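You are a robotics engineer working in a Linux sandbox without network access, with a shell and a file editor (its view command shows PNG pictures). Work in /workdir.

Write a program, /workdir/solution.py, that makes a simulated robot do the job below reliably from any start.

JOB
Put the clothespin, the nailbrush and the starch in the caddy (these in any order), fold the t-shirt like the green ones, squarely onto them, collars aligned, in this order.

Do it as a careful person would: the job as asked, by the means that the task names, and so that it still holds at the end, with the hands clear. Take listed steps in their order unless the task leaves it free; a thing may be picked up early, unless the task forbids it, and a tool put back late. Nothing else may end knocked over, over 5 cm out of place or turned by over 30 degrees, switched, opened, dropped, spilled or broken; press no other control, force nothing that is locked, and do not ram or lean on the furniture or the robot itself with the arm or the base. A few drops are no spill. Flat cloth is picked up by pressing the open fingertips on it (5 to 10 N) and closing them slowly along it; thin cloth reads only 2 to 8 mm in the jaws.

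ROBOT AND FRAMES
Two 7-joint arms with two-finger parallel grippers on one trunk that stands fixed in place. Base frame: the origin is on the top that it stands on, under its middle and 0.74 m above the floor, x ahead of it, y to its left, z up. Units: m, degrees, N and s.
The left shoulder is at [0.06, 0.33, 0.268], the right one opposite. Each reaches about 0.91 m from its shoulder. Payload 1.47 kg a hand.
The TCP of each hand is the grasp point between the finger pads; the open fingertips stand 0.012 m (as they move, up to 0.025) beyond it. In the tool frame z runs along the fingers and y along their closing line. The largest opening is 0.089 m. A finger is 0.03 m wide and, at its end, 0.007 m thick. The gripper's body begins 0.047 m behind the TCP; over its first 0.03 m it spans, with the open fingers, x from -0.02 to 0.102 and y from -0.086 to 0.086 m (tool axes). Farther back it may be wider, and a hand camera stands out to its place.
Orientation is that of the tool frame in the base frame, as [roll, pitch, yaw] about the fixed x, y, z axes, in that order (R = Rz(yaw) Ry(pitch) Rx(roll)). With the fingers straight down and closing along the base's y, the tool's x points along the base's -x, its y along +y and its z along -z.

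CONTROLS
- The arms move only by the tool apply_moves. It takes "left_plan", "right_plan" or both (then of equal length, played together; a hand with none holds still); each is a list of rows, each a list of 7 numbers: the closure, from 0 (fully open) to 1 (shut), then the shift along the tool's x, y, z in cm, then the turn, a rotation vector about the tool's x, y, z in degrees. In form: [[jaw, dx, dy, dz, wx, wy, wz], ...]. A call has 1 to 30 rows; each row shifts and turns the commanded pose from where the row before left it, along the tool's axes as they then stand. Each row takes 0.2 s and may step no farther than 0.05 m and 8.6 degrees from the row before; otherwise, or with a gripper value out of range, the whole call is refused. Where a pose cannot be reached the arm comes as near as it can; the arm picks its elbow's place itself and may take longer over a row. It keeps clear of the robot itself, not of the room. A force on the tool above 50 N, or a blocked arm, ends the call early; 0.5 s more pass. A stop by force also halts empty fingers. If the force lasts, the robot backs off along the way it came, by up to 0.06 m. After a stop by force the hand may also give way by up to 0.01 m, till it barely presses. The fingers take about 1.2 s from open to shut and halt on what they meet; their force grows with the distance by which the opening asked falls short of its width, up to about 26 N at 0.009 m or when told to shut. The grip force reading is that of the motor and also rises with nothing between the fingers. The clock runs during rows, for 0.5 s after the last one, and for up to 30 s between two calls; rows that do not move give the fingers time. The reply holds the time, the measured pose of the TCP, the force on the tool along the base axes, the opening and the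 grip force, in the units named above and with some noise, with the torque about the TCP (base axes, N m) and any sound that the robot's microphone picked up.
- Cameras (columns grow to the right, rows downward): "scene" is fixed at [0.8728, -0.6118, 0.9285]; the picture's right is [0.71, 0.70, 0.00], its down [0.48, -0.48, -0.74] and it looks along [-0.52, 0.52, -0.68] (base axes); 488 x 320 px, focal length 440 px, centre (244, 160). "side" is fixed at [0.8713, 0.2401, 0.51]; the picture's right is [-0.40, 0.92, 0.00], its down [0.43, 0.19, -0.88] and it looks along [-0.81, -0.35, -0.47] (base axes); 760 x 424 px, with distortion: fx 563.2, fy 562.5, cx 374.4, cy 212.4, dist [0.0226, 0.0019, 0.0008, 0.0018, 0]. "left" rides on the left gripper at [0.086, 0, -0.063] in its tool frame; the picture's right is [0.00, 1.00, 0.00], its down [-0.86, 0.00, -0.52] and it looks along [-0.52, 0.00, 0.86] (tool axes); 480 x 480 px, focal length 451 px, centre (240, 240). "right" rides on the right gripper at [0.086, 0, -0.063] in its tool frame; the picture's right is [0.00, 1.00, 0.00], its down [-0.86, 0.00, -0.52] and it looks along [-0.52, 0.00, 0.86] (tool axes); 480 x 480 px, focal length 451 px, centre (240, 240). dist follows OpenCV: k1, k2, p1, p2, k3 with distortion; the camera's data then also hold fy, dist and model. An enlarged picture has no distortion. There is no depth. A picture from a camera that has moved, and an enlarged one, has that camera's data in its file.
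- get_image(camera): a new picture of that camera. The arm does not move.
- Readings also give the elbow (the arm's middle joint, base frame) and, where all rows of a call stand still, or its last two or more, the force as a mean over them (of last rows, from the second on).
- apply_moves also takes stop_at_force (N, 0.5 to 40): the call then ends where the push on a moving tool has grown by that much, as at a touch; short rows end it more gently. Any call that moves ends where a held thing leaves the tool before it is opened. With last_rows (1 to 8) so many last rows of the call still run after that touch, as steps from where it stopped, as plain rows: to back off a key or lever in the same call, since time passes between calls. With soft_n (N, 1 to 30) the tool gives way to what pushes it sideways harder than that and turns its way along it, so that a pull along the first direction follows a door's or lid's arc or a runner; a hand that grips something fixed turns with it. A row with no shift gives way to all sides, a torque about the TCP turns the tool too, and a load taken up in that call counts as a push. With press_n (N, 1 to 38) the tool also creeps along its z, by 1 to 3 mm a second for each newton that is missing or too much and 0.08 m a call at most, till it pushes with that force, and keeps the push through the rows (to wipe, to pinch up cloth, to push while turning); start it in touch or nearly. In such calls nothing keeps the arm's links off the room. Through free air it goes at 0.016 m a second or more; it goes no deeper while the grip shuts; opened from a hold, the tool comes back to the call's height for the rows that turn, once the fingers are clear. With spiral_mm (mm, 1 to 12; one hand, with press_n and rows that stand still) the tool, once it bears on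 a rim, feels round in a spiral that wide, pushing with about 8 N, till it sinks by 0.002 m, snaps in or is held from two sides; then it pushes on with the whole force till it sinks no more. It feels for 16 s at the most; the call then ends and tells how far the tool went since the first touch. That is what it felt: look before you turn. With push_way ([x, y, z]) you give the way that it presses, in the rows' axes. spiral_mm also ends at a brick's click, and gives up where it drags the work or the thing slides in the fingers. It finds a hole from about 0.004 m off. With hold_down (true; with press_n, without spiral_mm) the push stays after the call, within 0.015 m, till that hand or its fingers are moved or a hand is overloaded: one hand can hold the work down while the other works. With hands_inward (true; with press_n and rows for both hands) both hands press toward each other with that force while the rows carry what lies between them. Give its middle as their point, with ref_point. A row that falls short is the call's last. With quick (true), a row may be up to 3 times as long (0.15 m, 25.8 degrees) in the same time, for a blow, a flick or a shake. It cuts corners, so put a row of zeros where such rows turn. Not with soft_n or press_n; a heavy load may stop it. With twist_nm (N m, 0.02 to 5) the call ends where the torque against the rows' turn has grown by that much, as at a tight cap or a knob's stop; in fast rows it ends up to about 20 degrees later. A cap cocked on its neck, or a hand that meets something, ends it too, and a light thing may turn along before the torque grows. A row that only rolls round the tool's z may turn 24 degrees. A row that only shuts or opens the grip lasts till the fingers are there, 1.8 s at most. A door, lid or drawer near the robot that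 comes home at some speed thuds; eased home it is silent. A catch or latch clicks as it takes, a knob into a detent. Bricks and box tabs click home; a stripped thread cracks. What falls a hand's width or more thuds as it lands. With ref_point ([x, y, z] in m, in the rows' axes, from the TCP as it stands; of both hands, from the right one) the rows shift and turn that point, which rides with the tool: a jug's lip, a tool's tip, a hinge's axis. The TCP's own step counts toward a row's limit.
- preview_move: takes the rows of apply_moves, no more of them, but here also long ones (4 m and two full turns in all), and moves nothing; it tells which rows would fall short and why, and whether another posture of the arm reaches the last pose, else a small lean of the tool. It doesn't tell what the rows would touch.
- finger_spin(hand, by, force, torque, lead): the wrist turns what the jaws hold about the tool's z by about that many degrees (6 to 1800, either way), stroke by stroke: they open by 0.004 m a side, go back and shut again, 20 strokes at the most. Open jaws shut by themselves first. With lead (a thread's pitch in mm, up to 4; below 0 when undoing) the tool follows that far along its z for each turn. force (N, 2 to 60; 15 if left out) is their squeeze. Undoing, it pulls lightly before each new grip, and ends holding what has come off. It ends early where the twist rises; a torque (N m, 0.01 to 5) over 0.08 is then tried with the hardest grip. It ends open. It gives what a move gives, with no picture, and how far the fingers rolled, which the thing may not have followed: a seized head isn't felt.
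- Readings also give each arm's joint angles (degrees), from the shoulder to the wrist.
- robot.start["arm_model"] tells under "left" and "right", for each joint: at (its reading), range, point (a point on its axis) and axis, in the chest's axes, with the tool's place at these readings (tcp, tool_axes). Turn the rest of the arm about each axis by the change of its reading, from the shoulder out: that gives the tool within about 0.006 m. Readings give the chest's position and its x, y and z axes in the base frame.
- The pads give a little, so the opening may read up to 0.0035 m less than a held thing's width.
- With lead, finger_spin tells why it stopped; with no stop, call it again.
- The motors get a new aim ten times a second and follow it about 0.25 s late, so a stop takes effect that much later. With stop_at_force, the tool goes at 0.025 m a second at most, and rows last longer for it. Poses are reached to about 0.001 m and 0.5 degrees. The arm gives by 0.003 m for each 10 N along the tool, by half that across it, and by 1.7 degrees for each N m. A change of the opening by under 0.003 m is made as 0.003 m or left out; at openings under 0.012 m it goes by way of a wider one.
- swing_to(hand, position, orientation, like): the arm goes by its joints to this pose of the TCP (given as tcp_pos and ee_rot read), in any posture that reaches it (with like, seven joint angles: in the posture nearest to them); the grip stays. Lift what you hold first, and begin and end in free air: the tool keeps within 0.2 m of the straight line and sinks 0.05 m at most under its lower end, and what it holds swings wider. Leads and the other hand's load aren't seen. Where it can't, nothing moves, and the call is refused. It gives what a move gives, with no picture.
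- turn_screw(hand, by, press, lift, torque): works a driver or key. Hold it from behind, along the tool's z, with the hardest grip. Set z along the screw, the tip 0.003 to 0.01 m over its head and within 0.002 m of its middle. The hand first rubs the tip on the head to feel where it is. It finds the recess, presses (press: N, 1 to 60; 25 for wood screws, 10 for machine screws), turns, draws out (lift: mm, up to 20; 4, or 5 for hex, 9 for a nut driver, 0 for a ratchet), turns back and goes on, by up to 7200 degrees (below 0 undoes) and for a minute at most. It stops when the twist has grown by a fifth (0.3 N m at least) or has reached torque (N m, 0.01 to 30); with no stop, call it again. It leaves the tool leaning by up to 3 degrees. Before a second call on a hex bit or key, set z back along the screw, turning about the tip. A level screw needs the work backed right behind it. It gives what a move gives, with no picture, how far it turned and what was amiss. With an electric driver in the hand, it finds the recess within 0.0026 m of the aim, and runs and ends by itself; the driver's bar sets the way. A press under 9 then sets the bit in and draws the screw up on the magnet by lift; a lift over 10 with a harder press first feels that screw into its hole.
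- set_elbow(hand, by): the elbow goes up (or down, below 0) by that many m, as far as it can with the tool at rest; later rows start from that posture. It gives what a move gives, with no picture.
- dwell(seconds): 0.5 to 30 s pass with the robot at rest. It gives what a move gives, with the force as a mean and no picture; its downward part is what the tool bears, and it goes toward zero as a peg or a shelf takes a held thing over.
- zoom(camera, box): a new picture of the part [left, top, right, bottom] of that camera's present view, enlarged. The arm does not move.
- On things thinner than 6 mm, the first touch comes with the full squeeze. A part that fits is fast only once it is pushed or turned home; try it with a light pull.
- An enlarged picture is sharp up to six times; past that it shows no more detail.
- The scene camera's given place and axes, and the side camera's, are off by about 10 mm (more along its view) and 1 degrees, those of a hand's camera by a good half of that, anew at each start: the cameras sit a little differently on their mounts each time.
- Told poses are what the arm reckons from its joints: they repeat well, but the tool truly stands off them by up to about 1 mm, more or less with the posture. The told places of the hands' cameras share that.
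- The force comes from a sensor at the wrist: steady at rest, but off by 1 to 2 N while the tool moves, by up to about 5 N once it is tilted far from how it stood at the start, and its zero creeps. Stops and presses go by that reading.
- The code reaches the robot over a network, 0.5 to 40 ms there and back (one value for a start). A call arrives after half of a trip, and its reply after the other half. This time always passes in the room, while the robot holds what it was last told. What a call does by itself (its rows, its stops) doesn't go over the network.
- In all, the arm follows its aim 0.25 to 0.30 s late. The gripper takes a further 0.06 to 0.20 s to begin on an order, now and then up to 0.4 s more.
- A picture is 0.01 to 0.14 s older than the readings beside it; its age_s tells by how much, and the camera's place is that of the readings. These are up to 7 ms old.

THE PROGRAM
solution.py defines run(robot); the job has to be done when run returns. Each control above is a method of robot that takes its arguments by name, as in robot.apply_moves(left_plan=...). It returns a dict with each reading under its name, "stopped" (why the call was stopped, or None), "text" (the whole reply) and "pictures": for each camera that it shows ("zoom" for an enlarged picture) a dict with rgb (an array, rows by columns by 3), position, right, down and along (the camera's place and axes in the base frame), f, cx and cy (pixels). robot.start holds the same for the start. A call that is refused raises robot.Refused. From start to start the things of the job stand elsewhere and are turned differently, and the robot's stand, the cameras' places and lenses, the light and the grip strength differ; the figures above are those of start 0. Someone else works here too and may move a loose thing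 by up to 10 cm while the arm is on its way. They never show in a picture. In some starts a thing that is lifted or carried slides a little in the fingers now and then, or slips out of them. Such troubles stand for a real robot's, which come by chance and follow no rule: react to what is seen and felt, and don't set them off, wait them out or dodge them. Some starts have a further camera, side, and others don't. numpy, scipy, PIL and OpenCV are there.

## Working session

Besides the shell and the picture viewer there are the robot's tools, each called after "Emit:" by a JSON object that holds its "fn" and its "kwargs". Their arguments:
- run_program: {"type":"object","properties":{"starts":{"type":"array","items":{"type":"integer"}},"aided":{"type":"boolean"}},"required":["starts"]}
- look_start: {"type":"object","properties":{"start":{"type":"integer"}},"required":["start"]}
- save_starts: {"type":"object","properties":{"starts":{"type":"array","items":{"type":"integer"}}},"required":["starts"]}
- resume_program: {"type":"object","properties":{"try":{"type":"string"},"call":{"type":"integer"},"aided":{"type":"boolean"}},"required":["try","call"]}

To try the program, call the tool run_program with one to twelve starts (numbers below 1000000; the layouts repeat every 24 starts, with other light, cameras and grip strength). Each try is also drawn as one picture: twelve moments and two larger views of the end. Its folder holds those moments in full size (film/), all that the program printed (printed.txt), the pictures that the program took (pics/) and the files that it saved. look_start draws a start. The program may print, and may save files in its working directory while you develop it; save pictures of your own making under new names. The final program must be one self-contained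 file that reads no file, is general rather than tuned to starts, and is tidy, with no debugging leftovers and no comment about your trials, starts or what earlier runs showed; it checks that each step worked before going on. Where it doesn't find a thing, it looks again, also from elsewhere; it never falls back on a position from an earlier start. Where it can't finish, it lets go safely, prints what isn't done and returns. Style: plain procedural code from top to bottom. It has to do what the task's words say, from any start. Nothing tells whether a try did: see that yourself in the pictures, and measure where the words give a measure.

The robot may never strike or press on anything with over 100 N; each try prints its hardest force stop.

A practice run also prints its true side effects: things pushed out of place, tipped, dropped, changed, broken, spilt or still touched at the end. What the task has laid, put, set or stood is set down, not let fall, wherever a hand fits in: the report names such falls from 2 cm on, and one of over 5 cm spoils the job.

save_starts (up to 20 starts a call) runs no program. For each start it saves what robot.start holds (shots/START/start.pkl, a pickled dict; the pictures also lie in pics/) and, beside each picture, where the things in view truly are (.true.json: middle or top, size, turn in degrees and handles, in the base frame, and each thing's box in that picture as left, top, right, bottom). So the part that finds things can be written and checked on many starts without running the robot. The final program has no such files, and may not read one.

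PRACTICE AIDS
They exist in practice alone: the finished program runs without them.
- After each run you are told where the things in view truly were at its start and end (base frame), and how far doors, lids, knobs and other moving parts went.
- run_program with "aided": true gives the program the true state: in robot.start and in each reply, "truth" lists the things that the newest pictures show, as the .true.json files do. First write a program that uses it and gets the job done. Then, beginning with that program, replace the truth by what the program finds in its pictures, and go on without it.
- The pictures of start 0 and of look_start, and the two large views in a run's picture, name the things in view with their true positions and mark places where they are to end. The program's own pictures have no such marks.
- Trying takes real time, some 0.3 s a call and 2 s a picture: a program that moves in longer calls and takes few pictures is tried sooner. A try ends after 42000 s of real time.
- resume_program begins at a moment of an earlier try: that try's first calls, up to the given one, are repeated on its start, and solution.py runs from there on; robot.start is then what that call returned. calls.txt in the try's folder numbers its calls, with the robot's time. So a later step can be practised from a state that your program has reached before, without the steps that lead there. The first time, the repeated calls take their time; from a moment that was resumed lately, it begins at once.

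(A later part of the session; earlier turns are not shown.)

```bash
cd /workdir && ls && cat b.sh && wc -l src/*
```

```text
b.sh
build.sh
cal.py
kin.py
layouts.pkl
layouts.py
lib0.py
lib1.py
lib2.py
mock0.py
mock1.py
mont.py
off.py
pics
places.pkl
rect.py
runs
shots
show.py
solution.py
src
start0
tab.py
them.py
titems.py
tplace.py
view
#!/bin/bash
cd /workdir; ./build.sh solution.py a_head.py b_move.py c_see.py e_shapes.py d_items.py f_cloth.py dev.py "$@"; python3 -c "import ast;ast.parse(open('/workdir/solution.py').read())"
   74 src/a_head.py
  166 src/b_move.py
  166 src/c_see.py
  172 src/d_items.py
   27 src/dev.py
  182 src/e_shapes.py
  205 src/f_cloth.py
    1 src/q0.py
    1 src/q1.py
  190 src/x007.py
   89 src/x008.py
 1273 total
```

```bash
cd /workdir && cat src/a_head.py src/b_move.py
```

```text
import itertools

import cv2
import numpy as np
from scipy.ndimage import gaussian_filter1d, uniform_filter1d
from scipy.optimize import least_squares
from scipy.spatial.transform import Rotation

LEFT, RIGHT = HANDS = ("left", "right")
SHOULDER = {LEFT: np.array([0.06, 0.33]), RIGHT: np.array([0.06, -0.33])}
SHOULDER_Z = 0.268
MAST = np.array([-0.02, 0.0])
CAMERA_IN_TOOL = np.array([0.086, 0.0, -0.063])
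FINGERS_DOWN = Rotation.from_euler("xyz", [180, 0, 180], degrees=True)
MAX_OPENING = 0.089
TIP = 0.025  # the fingertips stand this far beyond the TCP at small openings

# Length, width and height of the rigid things.
SIZE = {
    "starch": (0.066, 0.036, 0.026),
    "nailbrush": (0.078, 0.030, 0.024),
    "clothespin": (0.085, 0.022, 0.016),
    "caddy": (0.150, 0.135, 0.042),
    "pile": (0.225, 0.189, 0.036),
}

# The robot, its last readings, the openings asked and the camera mount errors.
state = {}


# ---------------------------------------------------------------- geometry

def unit(v):
    return np.asarray(v, float) / max(np.linalg.norm(v), 1e-9)


def direction(degrees):
    return np.array([np.cos(np.radians(degrees)), np.sin(np.radians(degrees))])


def angle_of(v):
    return np.degrees(np.arctan2(v[1], v[0]))


def left_of(v):
    return np.array([-v[1], v[0]])


def distance(a, b):
    return float(np.linalg.norm(np.asarray(a)[:2] - np.asarray(b)[:2]))


def box_along(points, axis):
    """Middle, length and width of the box round the points that lies along axis."""
    axes = np.array([axis, left_of(axis)])
    low, high = (points @ axes.T).min(0), (points @ axes.T).max(0)
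    return (low + high) / 2 @ axes, *(high - low)


def tightest_axis(points):
    """The long direction of the smallest rectangle round the points."""
    _, (a, b), turn = cv2.minAreaRect(np.float32(points * 1000))
    return direction(turn if a > b else turn + 90)


def area_of(polygon):
    return cv2.contourArea(np.float32(polygon))


def depth_in(polygon, point):
    """Distance of the point from the polygon's edge, below zero outside."""
    return cv2.pointPolygonTest(np.float32(polygon * 1000), tuple(map(float, point[:2] * 1000)), True) / 1000


# ---------------------------------------------------------------- arm poses
# A pose is [x, y, z, yaw, lean x, lean y, opening]. The yaw is not wrapped, since the wrist cannot
# turn through its stop; the jaws close across it and the camera sits on its back side. The lean is
# the way, in degrees, in which the fingers point off the vertical.

class NotDone(Exception):
    """A step could not be done."""


def attitude(pose):
    lean = Rotation.from_rotvec([pose[5], -pose[4], 0], degrees=True)
    return lean * Rotation.from_euler("z", pose[3], degrees=True) * FINGERS_DOWN


def bearing(hand, point):
    """Direction from the shoulder to the point; the wrist's stop lies at this yaw."""
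    angle = angle_of(np.asarray(point)[:2] - SHOULDER[hand])
    return (angle + 160) % 360 - 160


def pose_now(hand):
    readings = state["readings"]
    place = np.array(readings[hand + "_tcp_pos"], float)
    turn = Rotation.from_euler("xyz", readings[hand + "_ee_rot"], degrees=True)
    fingers = turn.apply([0, 0, 1])
    lean = unit(fingers[:2]) * np.degrees(np.arccos(np.clip(-fingers[2], -1, 1)))
    yaw = (attitude([0, 0, 0, 0, *lean]) * FINGERS_DOWN.inv()).inv() * turn * FINGERS_DOWN.inv()
    yaw = yaw.as_rotvec(degrees=True)[2]
    wrist = readings[hand + "_joint angles"][6] * (1 if hand == LEFT else -1)
    yaw += 360 * np.round((bearing(hand, place) + 180 + wrist - yaw) / 360)
    return np.array([*place, yaw, *lean, state["opening"][hand]])


def in_reach(hand, pose):
    """True where the arm is neither stretched out nor has its elbow far behind the shoulder."""
    fingers = attitude(pose).apply([0, 0, 1])
    flange = pose[:3] - 0.247 * fingers - np.append(SHOULDER[hand], SHOULDER_Z)
    wrist = flange - 0.076 * unit(flange - (flange @ fingers) * fingers)
    span = np.linalg.norm(wrist)
    if not 0.125 < span < 0.615 or np.hypot(*flange[:2]) < 0.188:
        return False
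    rise = np.arcsin(wrist[2] / span) + np.arccos((span ** 2 - 0.0346) / (0.595 * span))
    return 0.298 * np.cos(rise) > (-0.15 if hand == LEFT else -0.11)


def pose_at(hand, point, z, yaw, opening, lean=(0, 0)):
    """The pose with the fingertips at the point and height, leaning no more than the arm needs."""
    outward = unit(np.asarray(point) - SHOULDER[hand])
    for extra in sorted(range(-60, 85, 3), key=abs):
        pose = np.array([*point, z, yaw, *(np.asarray(lean) + extra * outward), opening])
        pose[:3] -= attitude(pose).apply([0, 0, TIP])
        if in_reach(hand, pose):
            return pose
    raise NotDone(f"the {hand} hand does not reach {np.round(point, 2)}")


def pinch_pose(hand, point, z, yaw, opening, tilt=0):
    """A pose in which both fingertips come down at once: it leans only about the closing line."""
    changes = itertools.product(range(-36, 37, 3), range(-60, 61, 10))
    for extra, turn in sorted(changes, key=lambda change: abs(change[0]) + 0.4 * abs(change[1])):
        rise = 0.015 * abs(np.sin(np.radians(tilt + extra)))
        pose = np.array([*point, z + rise, yaw + turn, *((tilt + extra) * direction(yaw + turn)), opening])
        pose[:3] -= attitude(pose).apply([0, 0, TIP])
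        if in_reach(hand, pose) and 15 < pose[3] - bearing(hand, point) < 345:
            return pose
    raise NotDone(f"the {hand} hand does not reach {np.round(point, 2)}")


def wound(hand, point, yaw):
    """The same yaw, within the wrist's range."""
    return bearing(hand, point) + (yaw - bearing(hand, point)) % 360


def half_turns(hand, stations):
    """The half turns to add to the yaws of (point, yaw) stations to keep the wrist off its stop."""
    wrist = [yaw - bearing(hand, point) for point, yaw in stations]
    return 180 * round(1 - (max(wrist) + min(wrist)) / 360)


def eye_pose(hand, point, z, yaw):
    """The pose in which the hand's camera stands over the point and looks straight down."""
    pose = np.array([*point, z, wound(hand, point, yaw), *(-31 * direction(yaw)), MAX_OPENING])
    pose[:3] -= attitude(pose).apply(CAMERA_IN_TOOL)
    return pose


def changed(pose, rise=0.0, opening=None, shift=(0, 0)):
    return np.array([*(pose[:2] + shift), pose[2] + rise, *pose[3:6], pose[6] if opening is None else opening])


# ---------------------------------------------------------------- moving

def row_between(a, b):
    back = attitude(a).inv()
    closure = np.clip(1 - b[6] / MAX_OPENING, 0, 1)
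    return [float(v) for v in (closure, *back.apply(b[:3] - a[:3]) * 100, *(back * attitude(b)).as_rotvec(degrees=True))]


def move(*legs, step=0.045, **options):
    """Go through legs, each a dict of a pose for one hand or both. True if nothing ended the move early."""
    hands = [hand for hand in HANDS if any(hand in leg for leg in legs)]
    paths = {hand: [pose_now(hand)] for hand in hands}
    if step > 0.05:
        options["quick"] = True
    for leg in legs:
        ends = {hand: leg.get(hand, paths[hand][-1]) for hand in hands}
        gaps = {hand: ends[hand] - paths[hand][-1] for hand in hands}
        rows = max(max(np.linalg.norm(gap[:3]) / step,
                       (abs(gap[3]) + np.linalg.norm(gap[4:6])) / (20 if step > 0.05 else 8.2)) for gap in gaps.values())
        rows = max(1, int(np.ceil(rows)))
        for hand in hands:
            paths[hand] += [ends[hand] - np.append(gaps[hand][:6], 0) * k / rows for k in range(rows)[::-1]]
    for first in range(0, len(paths[hands[0]]) - 1, 30):
        parts = {hand: path[first:first + 31] for hand, path in paths.items()}
        plans = {hand + "_plan": list(map(row_between, part, part[1:])) for hand, part in parts.items()}
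        reply = state["readings"] = state["robot"].apply_moves(**plans, **options)
        state["opening"].update({hand: part[-1][6] for hand, part in parts.items()})
        report(reply, hands, len(parts[hands[0]]) - 1)  # DEV
        if reply["stopped"] or "short by" in reply["text"]:
            return False
    return True


def carry(*legs, **options):
    if not move(*legs, **options):
        raise NotDone(f"a move ended early ({state['readings']['stopped'] or 'out of reach'})")


def round_shoulder(hand, start, end):
    """Points of a way from start to end that curves round the hand's shoulder, with the share gone at each."""
    turns, radii = zip(*((bearing(hand, point), distance(point, SHOULDER[hand])) for point in (start, end)))
    shares = np.linspace(0, 1, 2 + int(abs(turns[1] - turns[0]) // 25))[1:]
    return [(SHOULDER[hand] + np.interp(share, (0, 1), radii) * direction(np.interp(share, (0, 1), turns)), share)
            for share in shares]


def travel(hand, pose):
    """Take one hand to a pose through free air."""
    now = pose_now(hand)
    move(*({hand: np.append(point, now[2:] + (pose[2:] - now[2:]) * share)}
           for point, share in round_shoulder(hand, now, pose)), step=0.13)


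def raise_elbows():
    """The elbows sink as the arms work, until a joint meets its stop: lift them again."""
    for hand in HANDS:
        if abs(state["readings"][hand + "_joint angles"][2]) > 30:
            log("joints", hand, state["readings"][hand + "_joint angles"], state["readings"][hand + "_elbow"])  # DEV
            state["readings"] = state["robot"].set_elbow(hand=hand, by=0.2)
            log("raised", hand, state["readings"][hand + "_joint angles"], state["readings"][hand + "_elbow"], state["readings"]["time_s"], state["readings"]["text"][:150].replace("\n", " "))  # DEV


def opening_of(hand):
    return state["readings"][hand + "_opening"]


def tips_now(hand):
    pose = pose_now(hand)
    return pose[:3] + attitude(pose).apply([0, 0, TIP])


def parked(hand):
    side = 1 if hand == LEFT else -1
    return pose_at(hand, (0.4, 0.45 * side), 0.22, wound(hand, (0.4, 0.45 * side), 180 - 60 * side), MAX_OPENING)
```

```bash
cd /workdir && cat src/c_see.py src/e_shapes.py
```

```text
# ---------------------------------------------------------------- pictures

def table_colour(hand, colours):
    """The table's colour as this camera renders it: the commonest nearly grey one in all its pictures."""
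    some = colours[::12, ::12].reshape(-1, 3)
    some = some[(np.abs(some[:, :2] - (-0.1, 0.1)).max(1) < 0.3) & (some[:, 2] > 4.2)]
    seen = state["greys"][hand] = np.vstack([state["greys"][hand], some])
    counts, reds, blues = np.histogram2d(*seen[:, :2].T, bins=24, range=((-0.4, 0.2), (-0.2, 0.4)))
    red, blue = np.unravel_index(cv2.GaussianBlur(counts, (0, 0), 1).argmax(), counts.shape)
    return np.median(seen[np.hypot(*(seen[:, :2] - (reds[red] + 0.012, blues[blue] + 0.012)).T) < 0.06], axis=0)


def colour_masks(hand, rgb):
    """Masks of the known colours, judged against the table's."""
    logs = np.log(cv2.GaussianBlur(np.float32(rgb), (0, 0), 0.8) + 2)
    colours = np.dstack([logs[..., 0] - logs[..., 1], logs[..., 2] - logs[..., 1], logs[..., 1]])
    red, blue, light = np.moveaxis(colours - table_colour(hand, colours), 2, 0)
    masks = {
        "table": (np.hypot(red, blue) < 0.11) & (light > -0.5),
        "yellow": (blue < -0.66) & (red > 0.05) & (red < 0.6 - 0.6 * (blue + 1)) & (red < -0.6 * blue),
        "sun": (blue < -0.58) & (red > 0.7) & (red < -1.9 * blue),
        "teal": (red < -0.2) & (blue > -0.3) & (blue < -0.05),
        "pile": (red < -0.12) & (blue < -0.38),
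        "caddy": (red > 0.72) & (blue > -0.5 * red) & (blue < -0.1),
        "starch": (blue + 0.6 * red > 0.075) & (red < 0.2) & (blue > 0.02),
        "starch in the shade": (blue + 0.6 * red > 0.075) & (red < 0.2) & (blue > 0.14),
        "clothespin": (red > 0.25) & (blue > -0.03 - 0.06 * red) & (light > -1.1),
        "nailbrush": (red > 0.2) & (blue < -0.22) & (blue < -0.6 * red) & (blue > -2 * red),
    }
    return {name: np.uint8(mask & (light > -1.9)) for name, mask in masks.items()}


def look(hand):
    view = dict(state["robot"].get_image(camera=hand)["pictures"][hand], hand=hand)
    view["masks"] = colour_masks(hand, view["rgb"])
    return view


def look_down(hand, point, z):
    """A picture from straight above the point."""
    for yaw in sorted(bearing(hand, point) + np.arange(40, 321, 20), key=lambda yaw: abs(yaw - pose_now(hand)[3])):
        if in_reach(hand, eye_pose(hand, point, z, yaw)):
            travel(hand, eye_pose(hand, point, z, yaw))
            break
    return look(hand)


def camera(view, mount=None):
    """Place and axes of the view's camera, corrected for how it sits on its mount."""
    mount = state["mount"][view["hand"]] if mount is None else mount
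    axes = np.array([view["right"], view["down"], view["along"]], float).T
    return np.array(view["position"]) + axes @ mount[:3], axes @ Rotation.from_rotvec(mount[3:]).as_matrix()


def pixel_rays(view, pixels):
    centre = np.array([view["cx"], view["cy"]]) - 0.5
    return np.column_stack([(pixels - centre) / view["f"], np.ones(len(pixels))])


def on_plane(view, pixels, z):
    place, axes = camera(view)
    rays = pixel_rays(view, pixels) @ axes.T
    return place[:2] + rays[:, :2] * (place[2] - z) / np.maximum(-rays[:, 2:], 0.05)


def share_of_table_round(view, contour):
    inner, outer = (cv2.drawContours(np.zeros_like(view["masks"]["table"]), [contour], 0, 1, t) for t in (9, 21))
    cv2.drawContours(inner, [contour], 0, 1, -1)
    return view["masks"]["table"][outer > inner].sum() / max(1, (outer > inner).sum())


def outlines(view, mask, z, bridge=0.0, on_table=0.0):
    """Outlines of a mask's patches on the plane at height z, the largest first."""
    mask = cv2.medianBlur(mask, 3)
    size = 2 * int(bridge / 2 * view["f"] / (view["position"][2] - z)) + 1
    disc = cv2.getStructuringElement(cv2.MORPH_ELLIPSE, (size, size))
    contours, _ = cv2.findContours(cv2.morphologyEx(mask, cv2.MORPH_CLOSE, disc),
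                                   cv2.RETR_EXTERNAL, cv2.CHAIN_APPROX_NONE)
    contours = [c for c in contours if len(c) > 30 and share_of_table_round(view, c) >= on_table]
    return sorted((on_plane(view, c[:, 0], z) for c in contours), key=area_of, reverse=True)


def find_thing(view, name, slack=0.02):
    """Middle and long axis of the patch that has this thing's colour and size, or None."""
    length, width, height = SIZE[name]
    z = height if name in ("caddy", "pile") else height / 2
    best = None
    bridge = 0.004 if name == "clothespin" else 0.016
    masks = [mask for colour, mask in view["masks"].items() if colour.startswith(name)]
    for outline in (found for mask in masks for found in outlines(view, mask, z, bridge, on_table=0.3)):
        axis = tightest_axis(outline)
        if name == "clothespin":
            hull = cv2.convexHull(np.float32(outline * 1000))
            m = cv2.moments(hull)
            axis = direction(np.degrees(np.arctan2(2 * m["mu11"], m["mu20"] - m["mu02"])) / 2)
        middle, a, b = box_along(outline, axis)
        misfit = max(abs(a - length), abs(b - width))
        if misfit < slack and area_of(outline) > 0.4 * length * width and distance(middle, MAST) > 0.1:
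            best, slack = dict(middle=middle, axis=axis, outline=outline, misfit=misfit), misfit
    return best


def shirt_outline(view, z=0.004):
    masks = view["masks"]
    found = outlines(view, masks["yellow"] | masks["sun"] | masks["teal"], z, bridge=0.006)
    return found[0] if found and area_of(found[0]) > 0.004 else None


# ---------------------------------------------------------------- camera mounts

def plan_picture(view, corner, cell=0.0015, size=(800, 520)):
    """The view's fine detail as seen from above on a common grid, and the map from that grid to its pixels."""
    place, axes = camera(view)
    lens = np.array([[view["f"], 0, view["cx"] - 0.5], [0, view["f"], view["cy"] - 0.5], [0, 0, 1]])
    grid = lens @ axes.T @ np.array([[0, cell, 0], [cell, 0, 0], np.append(corner, 0.02) - place]).T
    free = np.ones(view["rgb"].shape[:2], np.uint8)
    free[310:, :100] = free[310:, 380:] = 0
    free, grey = (cv2.warpPerspective(image, grid, size, flags=cv2.WARP_INVERSE_MAP | cv2.INTER_LINEAR)
                  for image in (free, np.log(np.float32(view["rgb"]).sum(2) + 30)))
    detail = cv2.GaussianBlur(grey, (0, 0), 0.8) - cv2.GaussianBlur(grey, (0, 0), 5)
    return detail, cv2.erode(free, np.ones((31, 31)), borderValue=0), grid


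def matched_pixels(plan_a, plan_b, patch=10, search=18):
    """Pixels of the same spots in two views."""
    (a, free_a, grid_a), (b, free_b, grid_b) = plan_a, plan_b
    mask = np.pad((free_a & free_b)[30:-30, 30:-30], 30)
    corners = cv2.goodFeaturesToTrack(a, 60, 0.02, 7, mask=mask, blockSize=7)
    pairs, wide = [], patch + search
    for col, row in [] if corners is None else corners[:, 0].astype(int):
        fit = cv2.matchTemplate(b[row - wide:row + wide + 1, col - wide:col + wide + 1],
                                a[row - patch:row + patch + 1, col - patch:col + patch + 1], cv2.TM_CCOEFF_NORMED)
        y, x = np.unravel_index(fit.argmax(), fit.shape)
        if fit[y, x] > 0.8 and 0 < min(x, y) and max(x, y) < 2 * search:
            fine = [(c - a_) / (4 * b_ - 2 * a_ - 2 * c + 1e-9) for a_, b_, c in (fit[y, x - 1:x + 2], fit[y - 1:y + 2, x])]
            pairs.append([grid_a @ [col, row, 1], grid_b @ [col + x - search + fine[0], row + y - search + fine[1], 1]])
    pairs = np.array(pairs).reshape(-1, 2, 3)
    return pairs[:, 0, :2] / pairs[:, 0, 2:], pairs[:, 1, :2] / pairs[:, 1, 2:]


def calibrate(views):
    """Find the mount errors of both hand cameras with which the rays to matched spots meet."""
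    plans = [plan_picture(view, (-0.12, -0.6)) for view in views]
    matches = []
    for i, j in itertools.combinations(range(len(views)), 2):
        a, b = matched_pixels(plans[i], plans[j])
        matches.append((i, j, pixel_rays(views[i], a), pixel_rays(views[j], b)))
    usual = np.array([0.004, 0.004, 0.007, 0.009, 0.009, 0.009])

    def misses(errors):
        mounts = dict(zip(HANDS, errors.reshape(2, 6) * usual))
        cameras = [camera(view, mounts[view["hand"]]) for view in views]
        gaps = []
        for i, j, a, b in matches:
            across = np.cross(a @ cameras[i][1].T, b @ cameras[j][1].T)
            gaps.append(across @ (cameras[i][0] - cameras[j][0]) / np.linalg.norm(across, axis=1) / 0.001)
        gaps = np.concatenate(gaps)
        return np.append(gaps / (1 + gaps ** 2) ** softness, errors)

    errors = np.zeros(12)
    for softness in (0.25, 0.4):
        errors = least_squares(misses, errors).x
    state["mount"] = dict(zip(HANDS, errors.reshape(2, 6) * usual))
    log("mount", {h: (m * [1000, 1000, 1000, 57, 57, 57]).round(1).tolist() for h, m in state["mount"].items()}, sum(len(m[2]) for m in matches))  # DEV


# ---------------------------------------------------------------- shapes of the shirt and the pile
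# A frame is [x, y, angle]. A shirt's frame stands on the middle of its near end and points to the collar.

def mirrored(half):
    half = np.array(half)
    return np.vstack([half * (1, -1), half[::-1]])


FLAT = mirrored([(0, 0.156), (0.24, 0.161), (0.228, 0.2), (0.312, 0.253), (0.379, 0.135), (0.412, 0.066),
                 (0.425, 0.053), (0.414, 0.01)])
FOLDED = mirrored([(0, 0.093), (0.205, 0.093), (0.212, 0.066), (0.225, 0.053), (0.214, 0.01)])


def axes_of(frame):
    return np.array([direction(frame[2]), direction(frame[2] + 90)])


def placed(frame, points):
    return frame[:2] + np.asarray(points) @ axes_of(frame)


def in_frame(frame, points):
    return (points - frame[:2]) @ axes_of(frame).T


def evenly(outline, step):
    """The outline, anticlockwise, as points at equal steps."""
    if cv2.contourArea(np.float32(outline), True) < 0:
        outline = outline[::-1]
    ring = np.vstack([outline, outline[:1]])
    gone = np.append(0, np.cumsum(np.linalg.norm(np.diff(ring, axis=0), axis=1)))
    return np.column_stack([np.interp(np.arange(0, gone[-1], step), gone, ring[:, k]) for k in (0, 1)])


def gaps_to(polygon, points):
    """Distances of the points from the polygon's edge."""
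    edges = np.roll(polygon, -1, 0) - polygon
    offsets = points[:, None] - polygon
    share = np.clip((offsets * edges).sum(2) / ((edges ** 2).sum(1) + 1e-12), 0, 1)
    return np.linalg.norm(offsets - share[..., None] * edges, axis=2).min(1)


def depths_in(convex, points):
    """How deep the points lie in an anticlockwise convex polygon, below zero outside."""
    inward = np.array([left_of(unit(edge)) for edge in np.roll(convex, -1, 0) - convex])
    return (points @ inward.T - (convex * inward).sum(1)).min(1)


def fit_frame(outline, shape, guess):
    """The frame near the guess in which the shape matches the outline, and the mean gap that is left."""
    points, frame = evenly(outline, 0.006), np.array(guess, float)
    for softness in (0.02, 0.004):
        frame = least_squares(lambda f: gaps_to(shape, in_frame(f, points)), frame, loss="cauchy",
                              f_scale=softness, x_scale=(0.01, 0.01, 3)).x
    return frame, gaps_to(shape, in_frame(frame, points)).mean()


def folded_frame(outline):
    """The frame of a folded shirt, told by the collar's two tips."""
    middle, axis = box_along(outline, tightest_axis(outline))[0], angle_of(tightest_axis(outline))
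    guesses = [(*(middle - 0.112 * direction(turn)), turn) for turn in axis + np.arange(0, 360, 90)]
    return min((fit_frame(outline, FOLDED, guess) for guess in guesses), key=lambda fit: fit[1])[0]


def covered_share(outline, frame, along, across):
    """How much of a rectangle in the frame lies within the outline."""
    spots = placed(frame, list(itertools.product(np.linspace(*along, 14), np.linspace(*across, 14))))
    return np.mean([depth_in(outline, spot) > 0 for spot in spots])


def last_inside(outline, point, way):
    """Where the line from a point within the outline leaves it."""
    while depth_in(outline, point) > 0:
        point = point + 0.001 * way
    return point


def inward_at(outline, tip):
    """The direction from a corner into the cloth, and the share of a small disc round it that is cloth."""
    disc = [radius * direction(turn) for radius in (0.012, 0.019, 0.025) for turn in range(0, 360, 6)]
    cloth = [step for step in disc if depth_in(outline, tip + step) > 0]
    return unit(np.sum(cloth, axis=0) if cloth else outline.mean(0) - tip), len(cloth) / len(disc)


def stitch_scores(view, points):
    """For points of an outline, a millimetre apart, how dark a line of stitches runs 12 mm inside it."""
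    ahead = np.roll(points, -12, 0) - np.roll(points, 12, 0)
    inward = ahead[:, ::-1] * (-1, 1) / np.linalg.norm(ahead, axis=1)[:, None]
    band = points + np.arange(0, 0.02, 0.001)[:, None, None] * inward
    place, axes = camera(view)
    rays = (np.dstack([band, np.full(band.shape[:2], 0.004)]) - place) @ axes
    pixels = np.float32(rays[..., :2] / rays[..., 2:] * view["f"] + (view["cx"] - 0.5, view["cy"] - 0.5))
    light = cv2.remap(np.log(np.float32(view["rgb"][..., 1]) + 5), pixels, None, cv2.INTER_CUBIC)
    light = uniform_filter1d(light, 50, axis=1, mode="wrap")
    return np.max([np.minimum(light[k - 5:k - 3].mean(0), light[k + 4:k + 6].mean(0)) - light[k - 1:k + 2].mean(0)
                   for k in range(9, 14)], axis=0)


def stitched_edges(view, outline):
    """The outline's straight runs, anticlockwise, as (start, end, stitch score)."""
    points = evenly(gaussian_filter1d(outline, 1.5, axis=0, mode="wrap"), 0.001)
    scores, edges = stitch_scores(view, points), []
    corners = cv2.approxPolyDP(np.float32(points * 1000), 4, True)[:, 0] / 1000
    corners = sorted(np.linalg.norm(points - corner, axis=1).argmin() for corner in corners)
    for first, last in itertools.permutations(corners, 2):
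        run = np.arange(first, last + len(points) * (last < first) + 1) % len(points)
        length = distance(points[first], points[last])
        bow = np.abs((points[run] - points[first]) @ left_of(unit(points[last] - points[first]))).max()
        if length > 0.07 and len(run) < 1150 * length and bow < 0.003 + 0.05 * length:
            edges.append((points[first], points[last], np.median(scores[run][20:-20])))
    return edges


def find_hem(view, outline):
    """The two ends of the hem where it is a part of the outline, or None."""
    hems = [(a, b) for a, b, score in stitched_edges(view, outline)
            if 0.2 < distance(a, b) < 0.335 and score > (0.018 if 0.295 < distance(a, b) < 0.325 else 0.03)]
    return max(hems, key=lambda ends: distance(*ends), default=None)


def free_corners(view, outline):
    """The outline's corners, first those that are sharp, belong to a cuff and lie near the right arm."""
    cuff_ends = [end for a, b, score in stitched_edges(view, outline)
                 if distance(a, b) < 0.125 and 0.035 < score < 0.115 for end in (a, b)]
    corners = cv2.convexHull(cv2.approxPolyDP(np.float32(outline * 1000), 4, True))[:, 0] / 1000
    return sorted(corners, key=lambda corner: inward_at(outline, corner)[1] + 0.8 * distance(corner, SHOULDER[RIGHT])
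                  - 0.15 * any(distance(corner, end) < 0.012 for end in cuff_ends))


def shows_print(view):
    return bool([found for found in outlines(view, view["masks"]["teal"], 0.004)
                 if area_of(found) > 0.002 and depth_in(shirt_outline(view), found.mean(0)) > 0])


# ---------------------------------------------------------------- room to work in

def table_outline(views):
    patches = [outlines(view, cv2.erode(view["masks"]["table"], np.ones((5, 5))), 0.0) for view in views]
    points = np.vstack([patch for found in patches for patch in found if area_of(patch) > 0.02])
    return cv2.approxPolyDP(cv2.convexHull(np.float32(points * 1000)), 3, True)[:, 0] / 1000


def footprint(thing, name):
    corners = np.array([(1, 1), (-1, 1), (-1, -1), (1, -1)]) * SIZE[name][:2] / 2
    return placed(np.append(thing["middle"], angle_of(thing["axis"])), corners)


def plan_room(leeway):
    """Where the spread shirt lies best, and the shift of the caddy, within the leeway, that makes room for it."""
    ring = np.array([direction(turn) for turn in range(0, 360, 20)])
    table, bases = state["table"], np.array([SHOULDER[LEFT], SHOULDER[RIGHT]])
    fixed = [footprint(state["pile"], "pile"), MAST + 0.05 * ring, *(base + 0.065 * ring for base in bases)]
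    rim, caddy_rim = evenly(FLAT, 0.02), evenly(footprint(state["caddy"], "caddy"), 0.03)
    swept_area = np.vstack([rim, rim + (0.06, 0), *(rim[::3] * (1, share) for share in (0.2, 0.45, 0.7))])

    def shift_of(plan):
        return leeway * plan[3:] / np.sqrt(1 + plan[3:] @ plan[3:])

    def faults(plan):
        caddy = footprint(state["caddy"], "caddy") + shift_of(plan)
        cloth, swept = placed(plan, rim), placed(plan, swept_area)
        hem = placed(plan, [(0.012, across) for across in (0.14, 0.06, -0.06, -0.14)])
        cuffs = placed(plan, [(0.3, 0.25), (0.3, -0.25)])
        return np.maximum(0, np.concatenate([
            *(depths_in(obstacle, swept) + 0.012 for obstacle in (caddy, *fixed)),
            *(3 * (depths_in(obstacle, caddy_rim + shift_of(plan)) + 0.015) for obstacle in fixed),
            3 * (0.01 - depths_in(table, caddy)),
            0.5 * (0.01 - depths_in(table, cloth)),
            3 * (0.03 - depths_in(table, np.vstack([hem, cuffs]))),
            3 * (depths_in(caddy, np.vstack([hem, cuffs])) + 0.035),
            4 * (0.13 - np.linalg.norm(hem - MAST, axis=1)),
            2 * (0.16 - np.linalg.norm(hem[[0, -1]] - bases, axis=1)),
            0.5 * (0.28 - np.linalg.norm(cuffs - bases, axis=1)),
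            np.linalg.norm(cuffs - bases[::-1], axis=1) - 0.74,
            [0.0005 * abs(plan[2]), 0.002 * np.linalg.norm(plan[3:])]]))

    fits = [least_squares(faults, (0.13, y, turn, 0.1, -0.1), x_scale=(0.01, 0.01, 3, 0.3, 0.3), max_nfev=40)
            for y in (-0.05, 0.05, 0.15) for turn in (-20, 1, 35)]
    plan = min(fits, key=lambda fit: fit.cost).x
    return plan[:3], shift_of(plan)
```

```bash
cd /workdir && cat src/d_items.py src/dev.py
```

```text
# ---------------------------------------------------------------- the three things and the caddy

# Each thing's place in the caddy (along and across it), the side of it that the jaws span,
# and how far from its middle it is taken.
SLOTS = {
    "nailbrush": ((-0.027, -0.026), 0.030, 0.015),
    "clothespin": ((-0.024, 0.028), 0.022, 0.015),
    "starch": ((0.045, 0.0), 0.066, 0.0),
}
LOOKOUTS = [(0.38, -0.15), (0.38, -0.45), (0.42, 0.05)]
PILE_LOOKOUTS = [(0.33, 0.3), (0.25, 0.58), (-0.05, 0.58)]


def look_from(point):
    move({RIGHT: eye_pose(RIGHT, point, 0.58, 270)}, step=0.13)
    return look(RIGHT)


def search(name, near):
    """Look for a thing from above, first from the lookout nearest to a point."""
    for point in sorted(LOOKOUTS, key=lambda lookout: distance(lookout, near)):
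        found = find_thing(look_from(point), name, slack=0.016)
        if found:
            return found
    return None


def slot_in(caddy, name):
    """The thing's place in the caddy and the hand's yaw there, with the camera away from the shoulder."""
    outward = caddy["axis"] * np.sign(caddy["axis"] @ (caddy["middle"] - SHOULDER[RIGHT]))
    along, across = SLOTS[name][0]
    point = caddy["middle"] + along * outward + across * left_of(outward)
    return point, wound(RIGHT, point, angle_of(-outward))


def grip_pose(name, middle, yaw, z, opening, tilt):
    point = middle - SLOTS[name][2] * direction(yaw)
    return pose_at(RIGHT, point, z + 0.015 * np.sin(np.radians(tilt)), yaw, opening, tilt * direction(yaw))


def holds(name):
    return opening_of(RIGHT) > SLOTS[name][1] - 0.012


def pick(name, thing, tilt):
    """Take the thing, looking at it again on the way down. True if it is in the hand."""
    span = SLOTS[name][1]
    wide = span + 0.02
    for z in (0.16, 0.06, 0.06, 0.06):
        yaw = angle_of(thing["axis"]) + (90 if name == "starch" else 0)
        yaw += half_turns(RIGHT, [(thing["middle"], yaw)])
        aim = thing["middle"]
        move({RIGHT: pose_at(RIGHT, aim, z, yaw, wide)}, step=0.12)
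        thing = find_thing(look(RIGHT), name, slack=0.028)
        if thing is None:
            return False
        if z < 0.1 and distance(thing["middle"], aim) < 0.006:
            break
    yaw += (angle_of(thing["axis"]) + (90 if name == "starch" else 0) - yaw + 90) % 180 - 90
    log("pick", name, thing["middle"].round(4), round(angle_of(thing["axis"]), 1), truth(name))  # DEV
    low = grip_pose(name, thing["middle"], yaw, 0.003 if span < 0.05 else 0.0, wide, tilt)
    move({RIGHT: changed(low, 0.035)})
    if move({RIGHT: low}, stop_at_force=8):
        move({RIGHT: changed(low, opening=span - 0.005 if name == "starch" else 0)})
    move({RIGHT: changed(pose_now(RIGHT), 0.1)})
    return state["opening"][RIGHT] < wide and holds(name)


def set_in(name, caddy, tilt):
    """Lower the held thing into the caddy until it stands, and let go. True if it was set down there."""
    point, yaw = slot_in(caddy, name)
    shut = state["opening"][RIGHT]
    floor = 0.004 + (0.003 if SLOTS[name][1] < 0.05 else 0.0)
    for shift in ((0, 0), (0.01, 0), (-0.01, 0), (0, 0.01), (0, -0.01), None):
        aim = caddy["middle"] if shift is None else point + shift[0] * direction(yaw) + shift[1] * direction(yaw + 90)
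        low = grip_pose(name, aim, yaw, floor - 0.001, shut, tilt)
        if tips_now(RIGHT)[2] > 0.08:
            move({RIGHT: changed(low, 0.1)})
        move({RIGHT: changed(low, 0.052)})
        if not holds(name):
            return False
        move({RIGHT: low}, stop_at_force=5)
        if pose_now(RIGHT)[2] < low[2] + 0.013 or shift is None:
            break
        move({RIGHT: changed(pose_now(RIGHT), 0.02)})
    here = changed(pose_now(RIGHT), opening=opening_of(RIGHT) + 0.008)
    move({RIGHT: here}, {RIGHT: here}, {RIGHT: changed(here, 0.1)})
    return True


def look_at_caddy():
    """Find the caddy again, and name the things that do not show in it."""
    for point in (state["caddy"]["middle"], *LOOKOUTS):
        view = look_from((max(point[0], 0.3), point[1]))
        caddy = find_thing(view, "caddy")
        if caddy:
            state["caddy"] = caddy
            inside = {name: sum(area_of(patch) for patch in outlines(view, view["masks"][name], 0.025, 0.008)
                                if depth_in(footprint(caddy, "caddy"), patch.mean(0)) > 0.008) for name in SLOTS}
            log("inside", {name: round(inside[name] / SIZE[name][0] / SIZE[name][1], 2) for name in SLOTS})  # DEV
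            return [name for name in SLOTS if inside[name] < 0.15 * SIZE[name][0] * SIZE[name][1]]
    raise NotDone("the caddy is not to be seen")


def fill_caddy():
    """Put in the things that lie on the table. Gives the names of those that did not get there."""
    failed = []
    for name in SLOTS:
        for _ in range(5):
            raise_elbows()
            look_at_caddy()
            thing = search(name, state["caddy"]["middle"] + (0.1, 0))
            tilt = 15 if distance(state["caddy"]["middle"], SHOULDER[RIGHT]) < 0.24 else 0
            if thing and pick(name, thing, tilt) and set_in(name, state["caddy"], tilt):
                break
        else:
            failed.append(name)
    return failed


def slide_caddy(shift):
    """Take the caddy by the rim of its far wall and slide it over the table."""
    caddy = state["caddy"]
    walls = [(caddy["middle"] + side * (size / 2 - 0.002) * axis, axis) for side in (1, -1)
             for size, axis in zip(SIZE["caddy"], (caddy["axis"], left_of(caddy["axis"])))]
    point, across = max(walls, key=lambda wall: distance(wall[0], SHOULDER[RIGHT]))
    yaw = angle_of(across) + 90
    low = pinch_pose(RIGHT, point, 0.031, yaw + half_turns(RIGHT, [(point, yaw)]), 0.03)
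    move({RIGHT: changed(low, 0.1)}, step=0.12)
    move({RIGHT: changed(low, 0.025)})
    if move({RIGHT: low}, stop_at_force=5):
        move({RIGHT: changed(low, opening=0)})
        move({RIGHT: changed(low, opening=0, shift=shift)}, step=0.01)
    here = changed(pose_now(RIGHT), opening=0.024)
    move({RIGHT: here}, {RIGHT: changed(here, 0.1)})


def look_at_pile(points):
    """Find the pile from above one of the points, and its frame from right above it."""
    for point in points:
        pile = find_thing(look_down(LEFT, point, 0.5), "pile", slack=0.035)
        if pile and distance(pile["middle"], point) > 0.04:
            pile = find_thing(look_down(LEFT, pile["middle"], 0.5), "pile", slack=0.035)
        if pile:
            state["pile"] = dict(pile, frame=folded_frame(pile["outline"]))
            log("pile", state["pile"]["frame"].round(3), pile["middle"].round(3), round(pile["misfit"], 3), truth("folded green t-shirt"))  # DEV
            return
    raise NotDone("the pile is not to be seen")


def survey():
    """Look over the table with both hand cameras, calibrate them, and find the caddy and the pile."""
    move({LEFT: eye_pose(LEFT, (0.38, 0.55), 0.58, 90), RIGHT: eye_pose(RIGHT, (0.38, -0.15), 0.58, 270)}, step=0.12)
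    views = [look(LEFT), look(RIGHT)]
    move({LEFT: eye_pose(LEFT, (0.36, 0.15), 0.6, 90), RIGHT: eye_pose(RIGHT, (0.38, -0.45), 0.58, 270)}, step=0.12)
    views += [look(LEFT), look(RIGHT)]
    heaps = [outline for outline in (shirt_outline(view, 0.02) for view in views) if outline is not None]
    heap = max(heaps, key=area_of).mean(0) if heaps else (0, 0)
    spots = {LEFT: np.array([max(heap[0], 0.33), max(heap[1], 0.1)]), RIGHT: np.array([0.38, min(heap[1] - 0.3, -0.2)])}
    for yaw in (90, 180, 270):
        move({hand: pose_at(hand, spot - 0.08 * direction(yaw), 0.26, wound(hand, spot, yaw), MAX_OPENING)
              for hand, spot in spots.items()}, step=0.12)
        views += [look(LEFT), look(RIGHT)]
    calibrate(views)
    state["table"] = table_outline(views[:4])
    caddies, piles = ([found for found in (find_thing(view, name, 0.035) for view in views[:4]) if found]
                      for name in ("caddy", "pile"))
    state["caddy"] = min(caddies, key=lambda found: found["misfit"], default=dict(middle=np.array(LOOKOUTS[0])))
    look_at_pile([pile["middle"] for pile in piles] + PILE_LOOKOUTS)
    travel(LEFT, parked(LEFT))


import os, pickle, time, traceback
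def log(*a):
    with open('log.txt','a') as f: print(*a,file=f)
def startno(): return int(os.getcwd().split('start')[-1].split('_')[0])
def truth(name='yellow t-shirt'):
    return state.setdefault('truth',{}).get(name)
def keep_truth(r):
    for t in r.get('truth') or []: state.setdefault('truth',{})[t['name']]=t
def report(r,hs,n):
    t=time.time(); dt=t-state.get('clock',t); state['clock']=t
    log(f"  [{state.get('tag','')}] rows {n} t {r['time_s']} real {dt:.0f}",*[f"{h[0]} {tips_now(h).round(3).tolist()} {pose_now(h)[3:6].round().astype(int).tolist()} F{r[h+'_ft_force']} o{r[h+'_opening']} g{r[h+'_gripper_force']} e{r[h+'_elbow'][0]:.2f}" for h in hs],r['stopped'] or '',*[l[:260] for l in r['text'].split('\n') if 'short' in l or 'sound' in l.lower()])
def save(r,name):
    state['n']=state.get('n',0)+1
    pickle.dump(dict(r,state={k:v for k,v in state['readings'].items() if k not in('pictures','truth','arm_model')},mount=state['mount']),open(f"{state['n']:02d}_{state.get('tag','')}_{name}.pkl",'wb'))
def look(hand):
    r=state['robot'].get_image(camera=hand); keep_truth(r); save(r,hand)
    view=dict(r['pictures'][hand],hand=hand); view['masks']=colour_masks(hand,view['rgb']); return view
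def watch(c,half,name=''):
    for cam in ('scene','side'):
        p=state['robot'].start['pictures'].get(cam)
        if p is None: continue
        d=np.array(c)-p['position']; z=d@p['along']; u=d@p['right']/z*p['f']+p['cx']; v=d@p['down']/z*p['f']+p['cy']; k=half/z*p['f']
        H,W=p['rgb'].shape[:2]; box=[int(max(0,u-k)),int(max(0,v-k)),int(min(W,u+k)),int(min(H,v+k))]
        if box[2]-box[0]>20 and box[3]-box[1]>20:
            try: r=state['robot'].zoom(camera=cam,box=box); keep_truth(r); save(r,name+cam)
            except state['robot'].Refused as e: log('refused',e)
def tag(t): state['tag']=t
```

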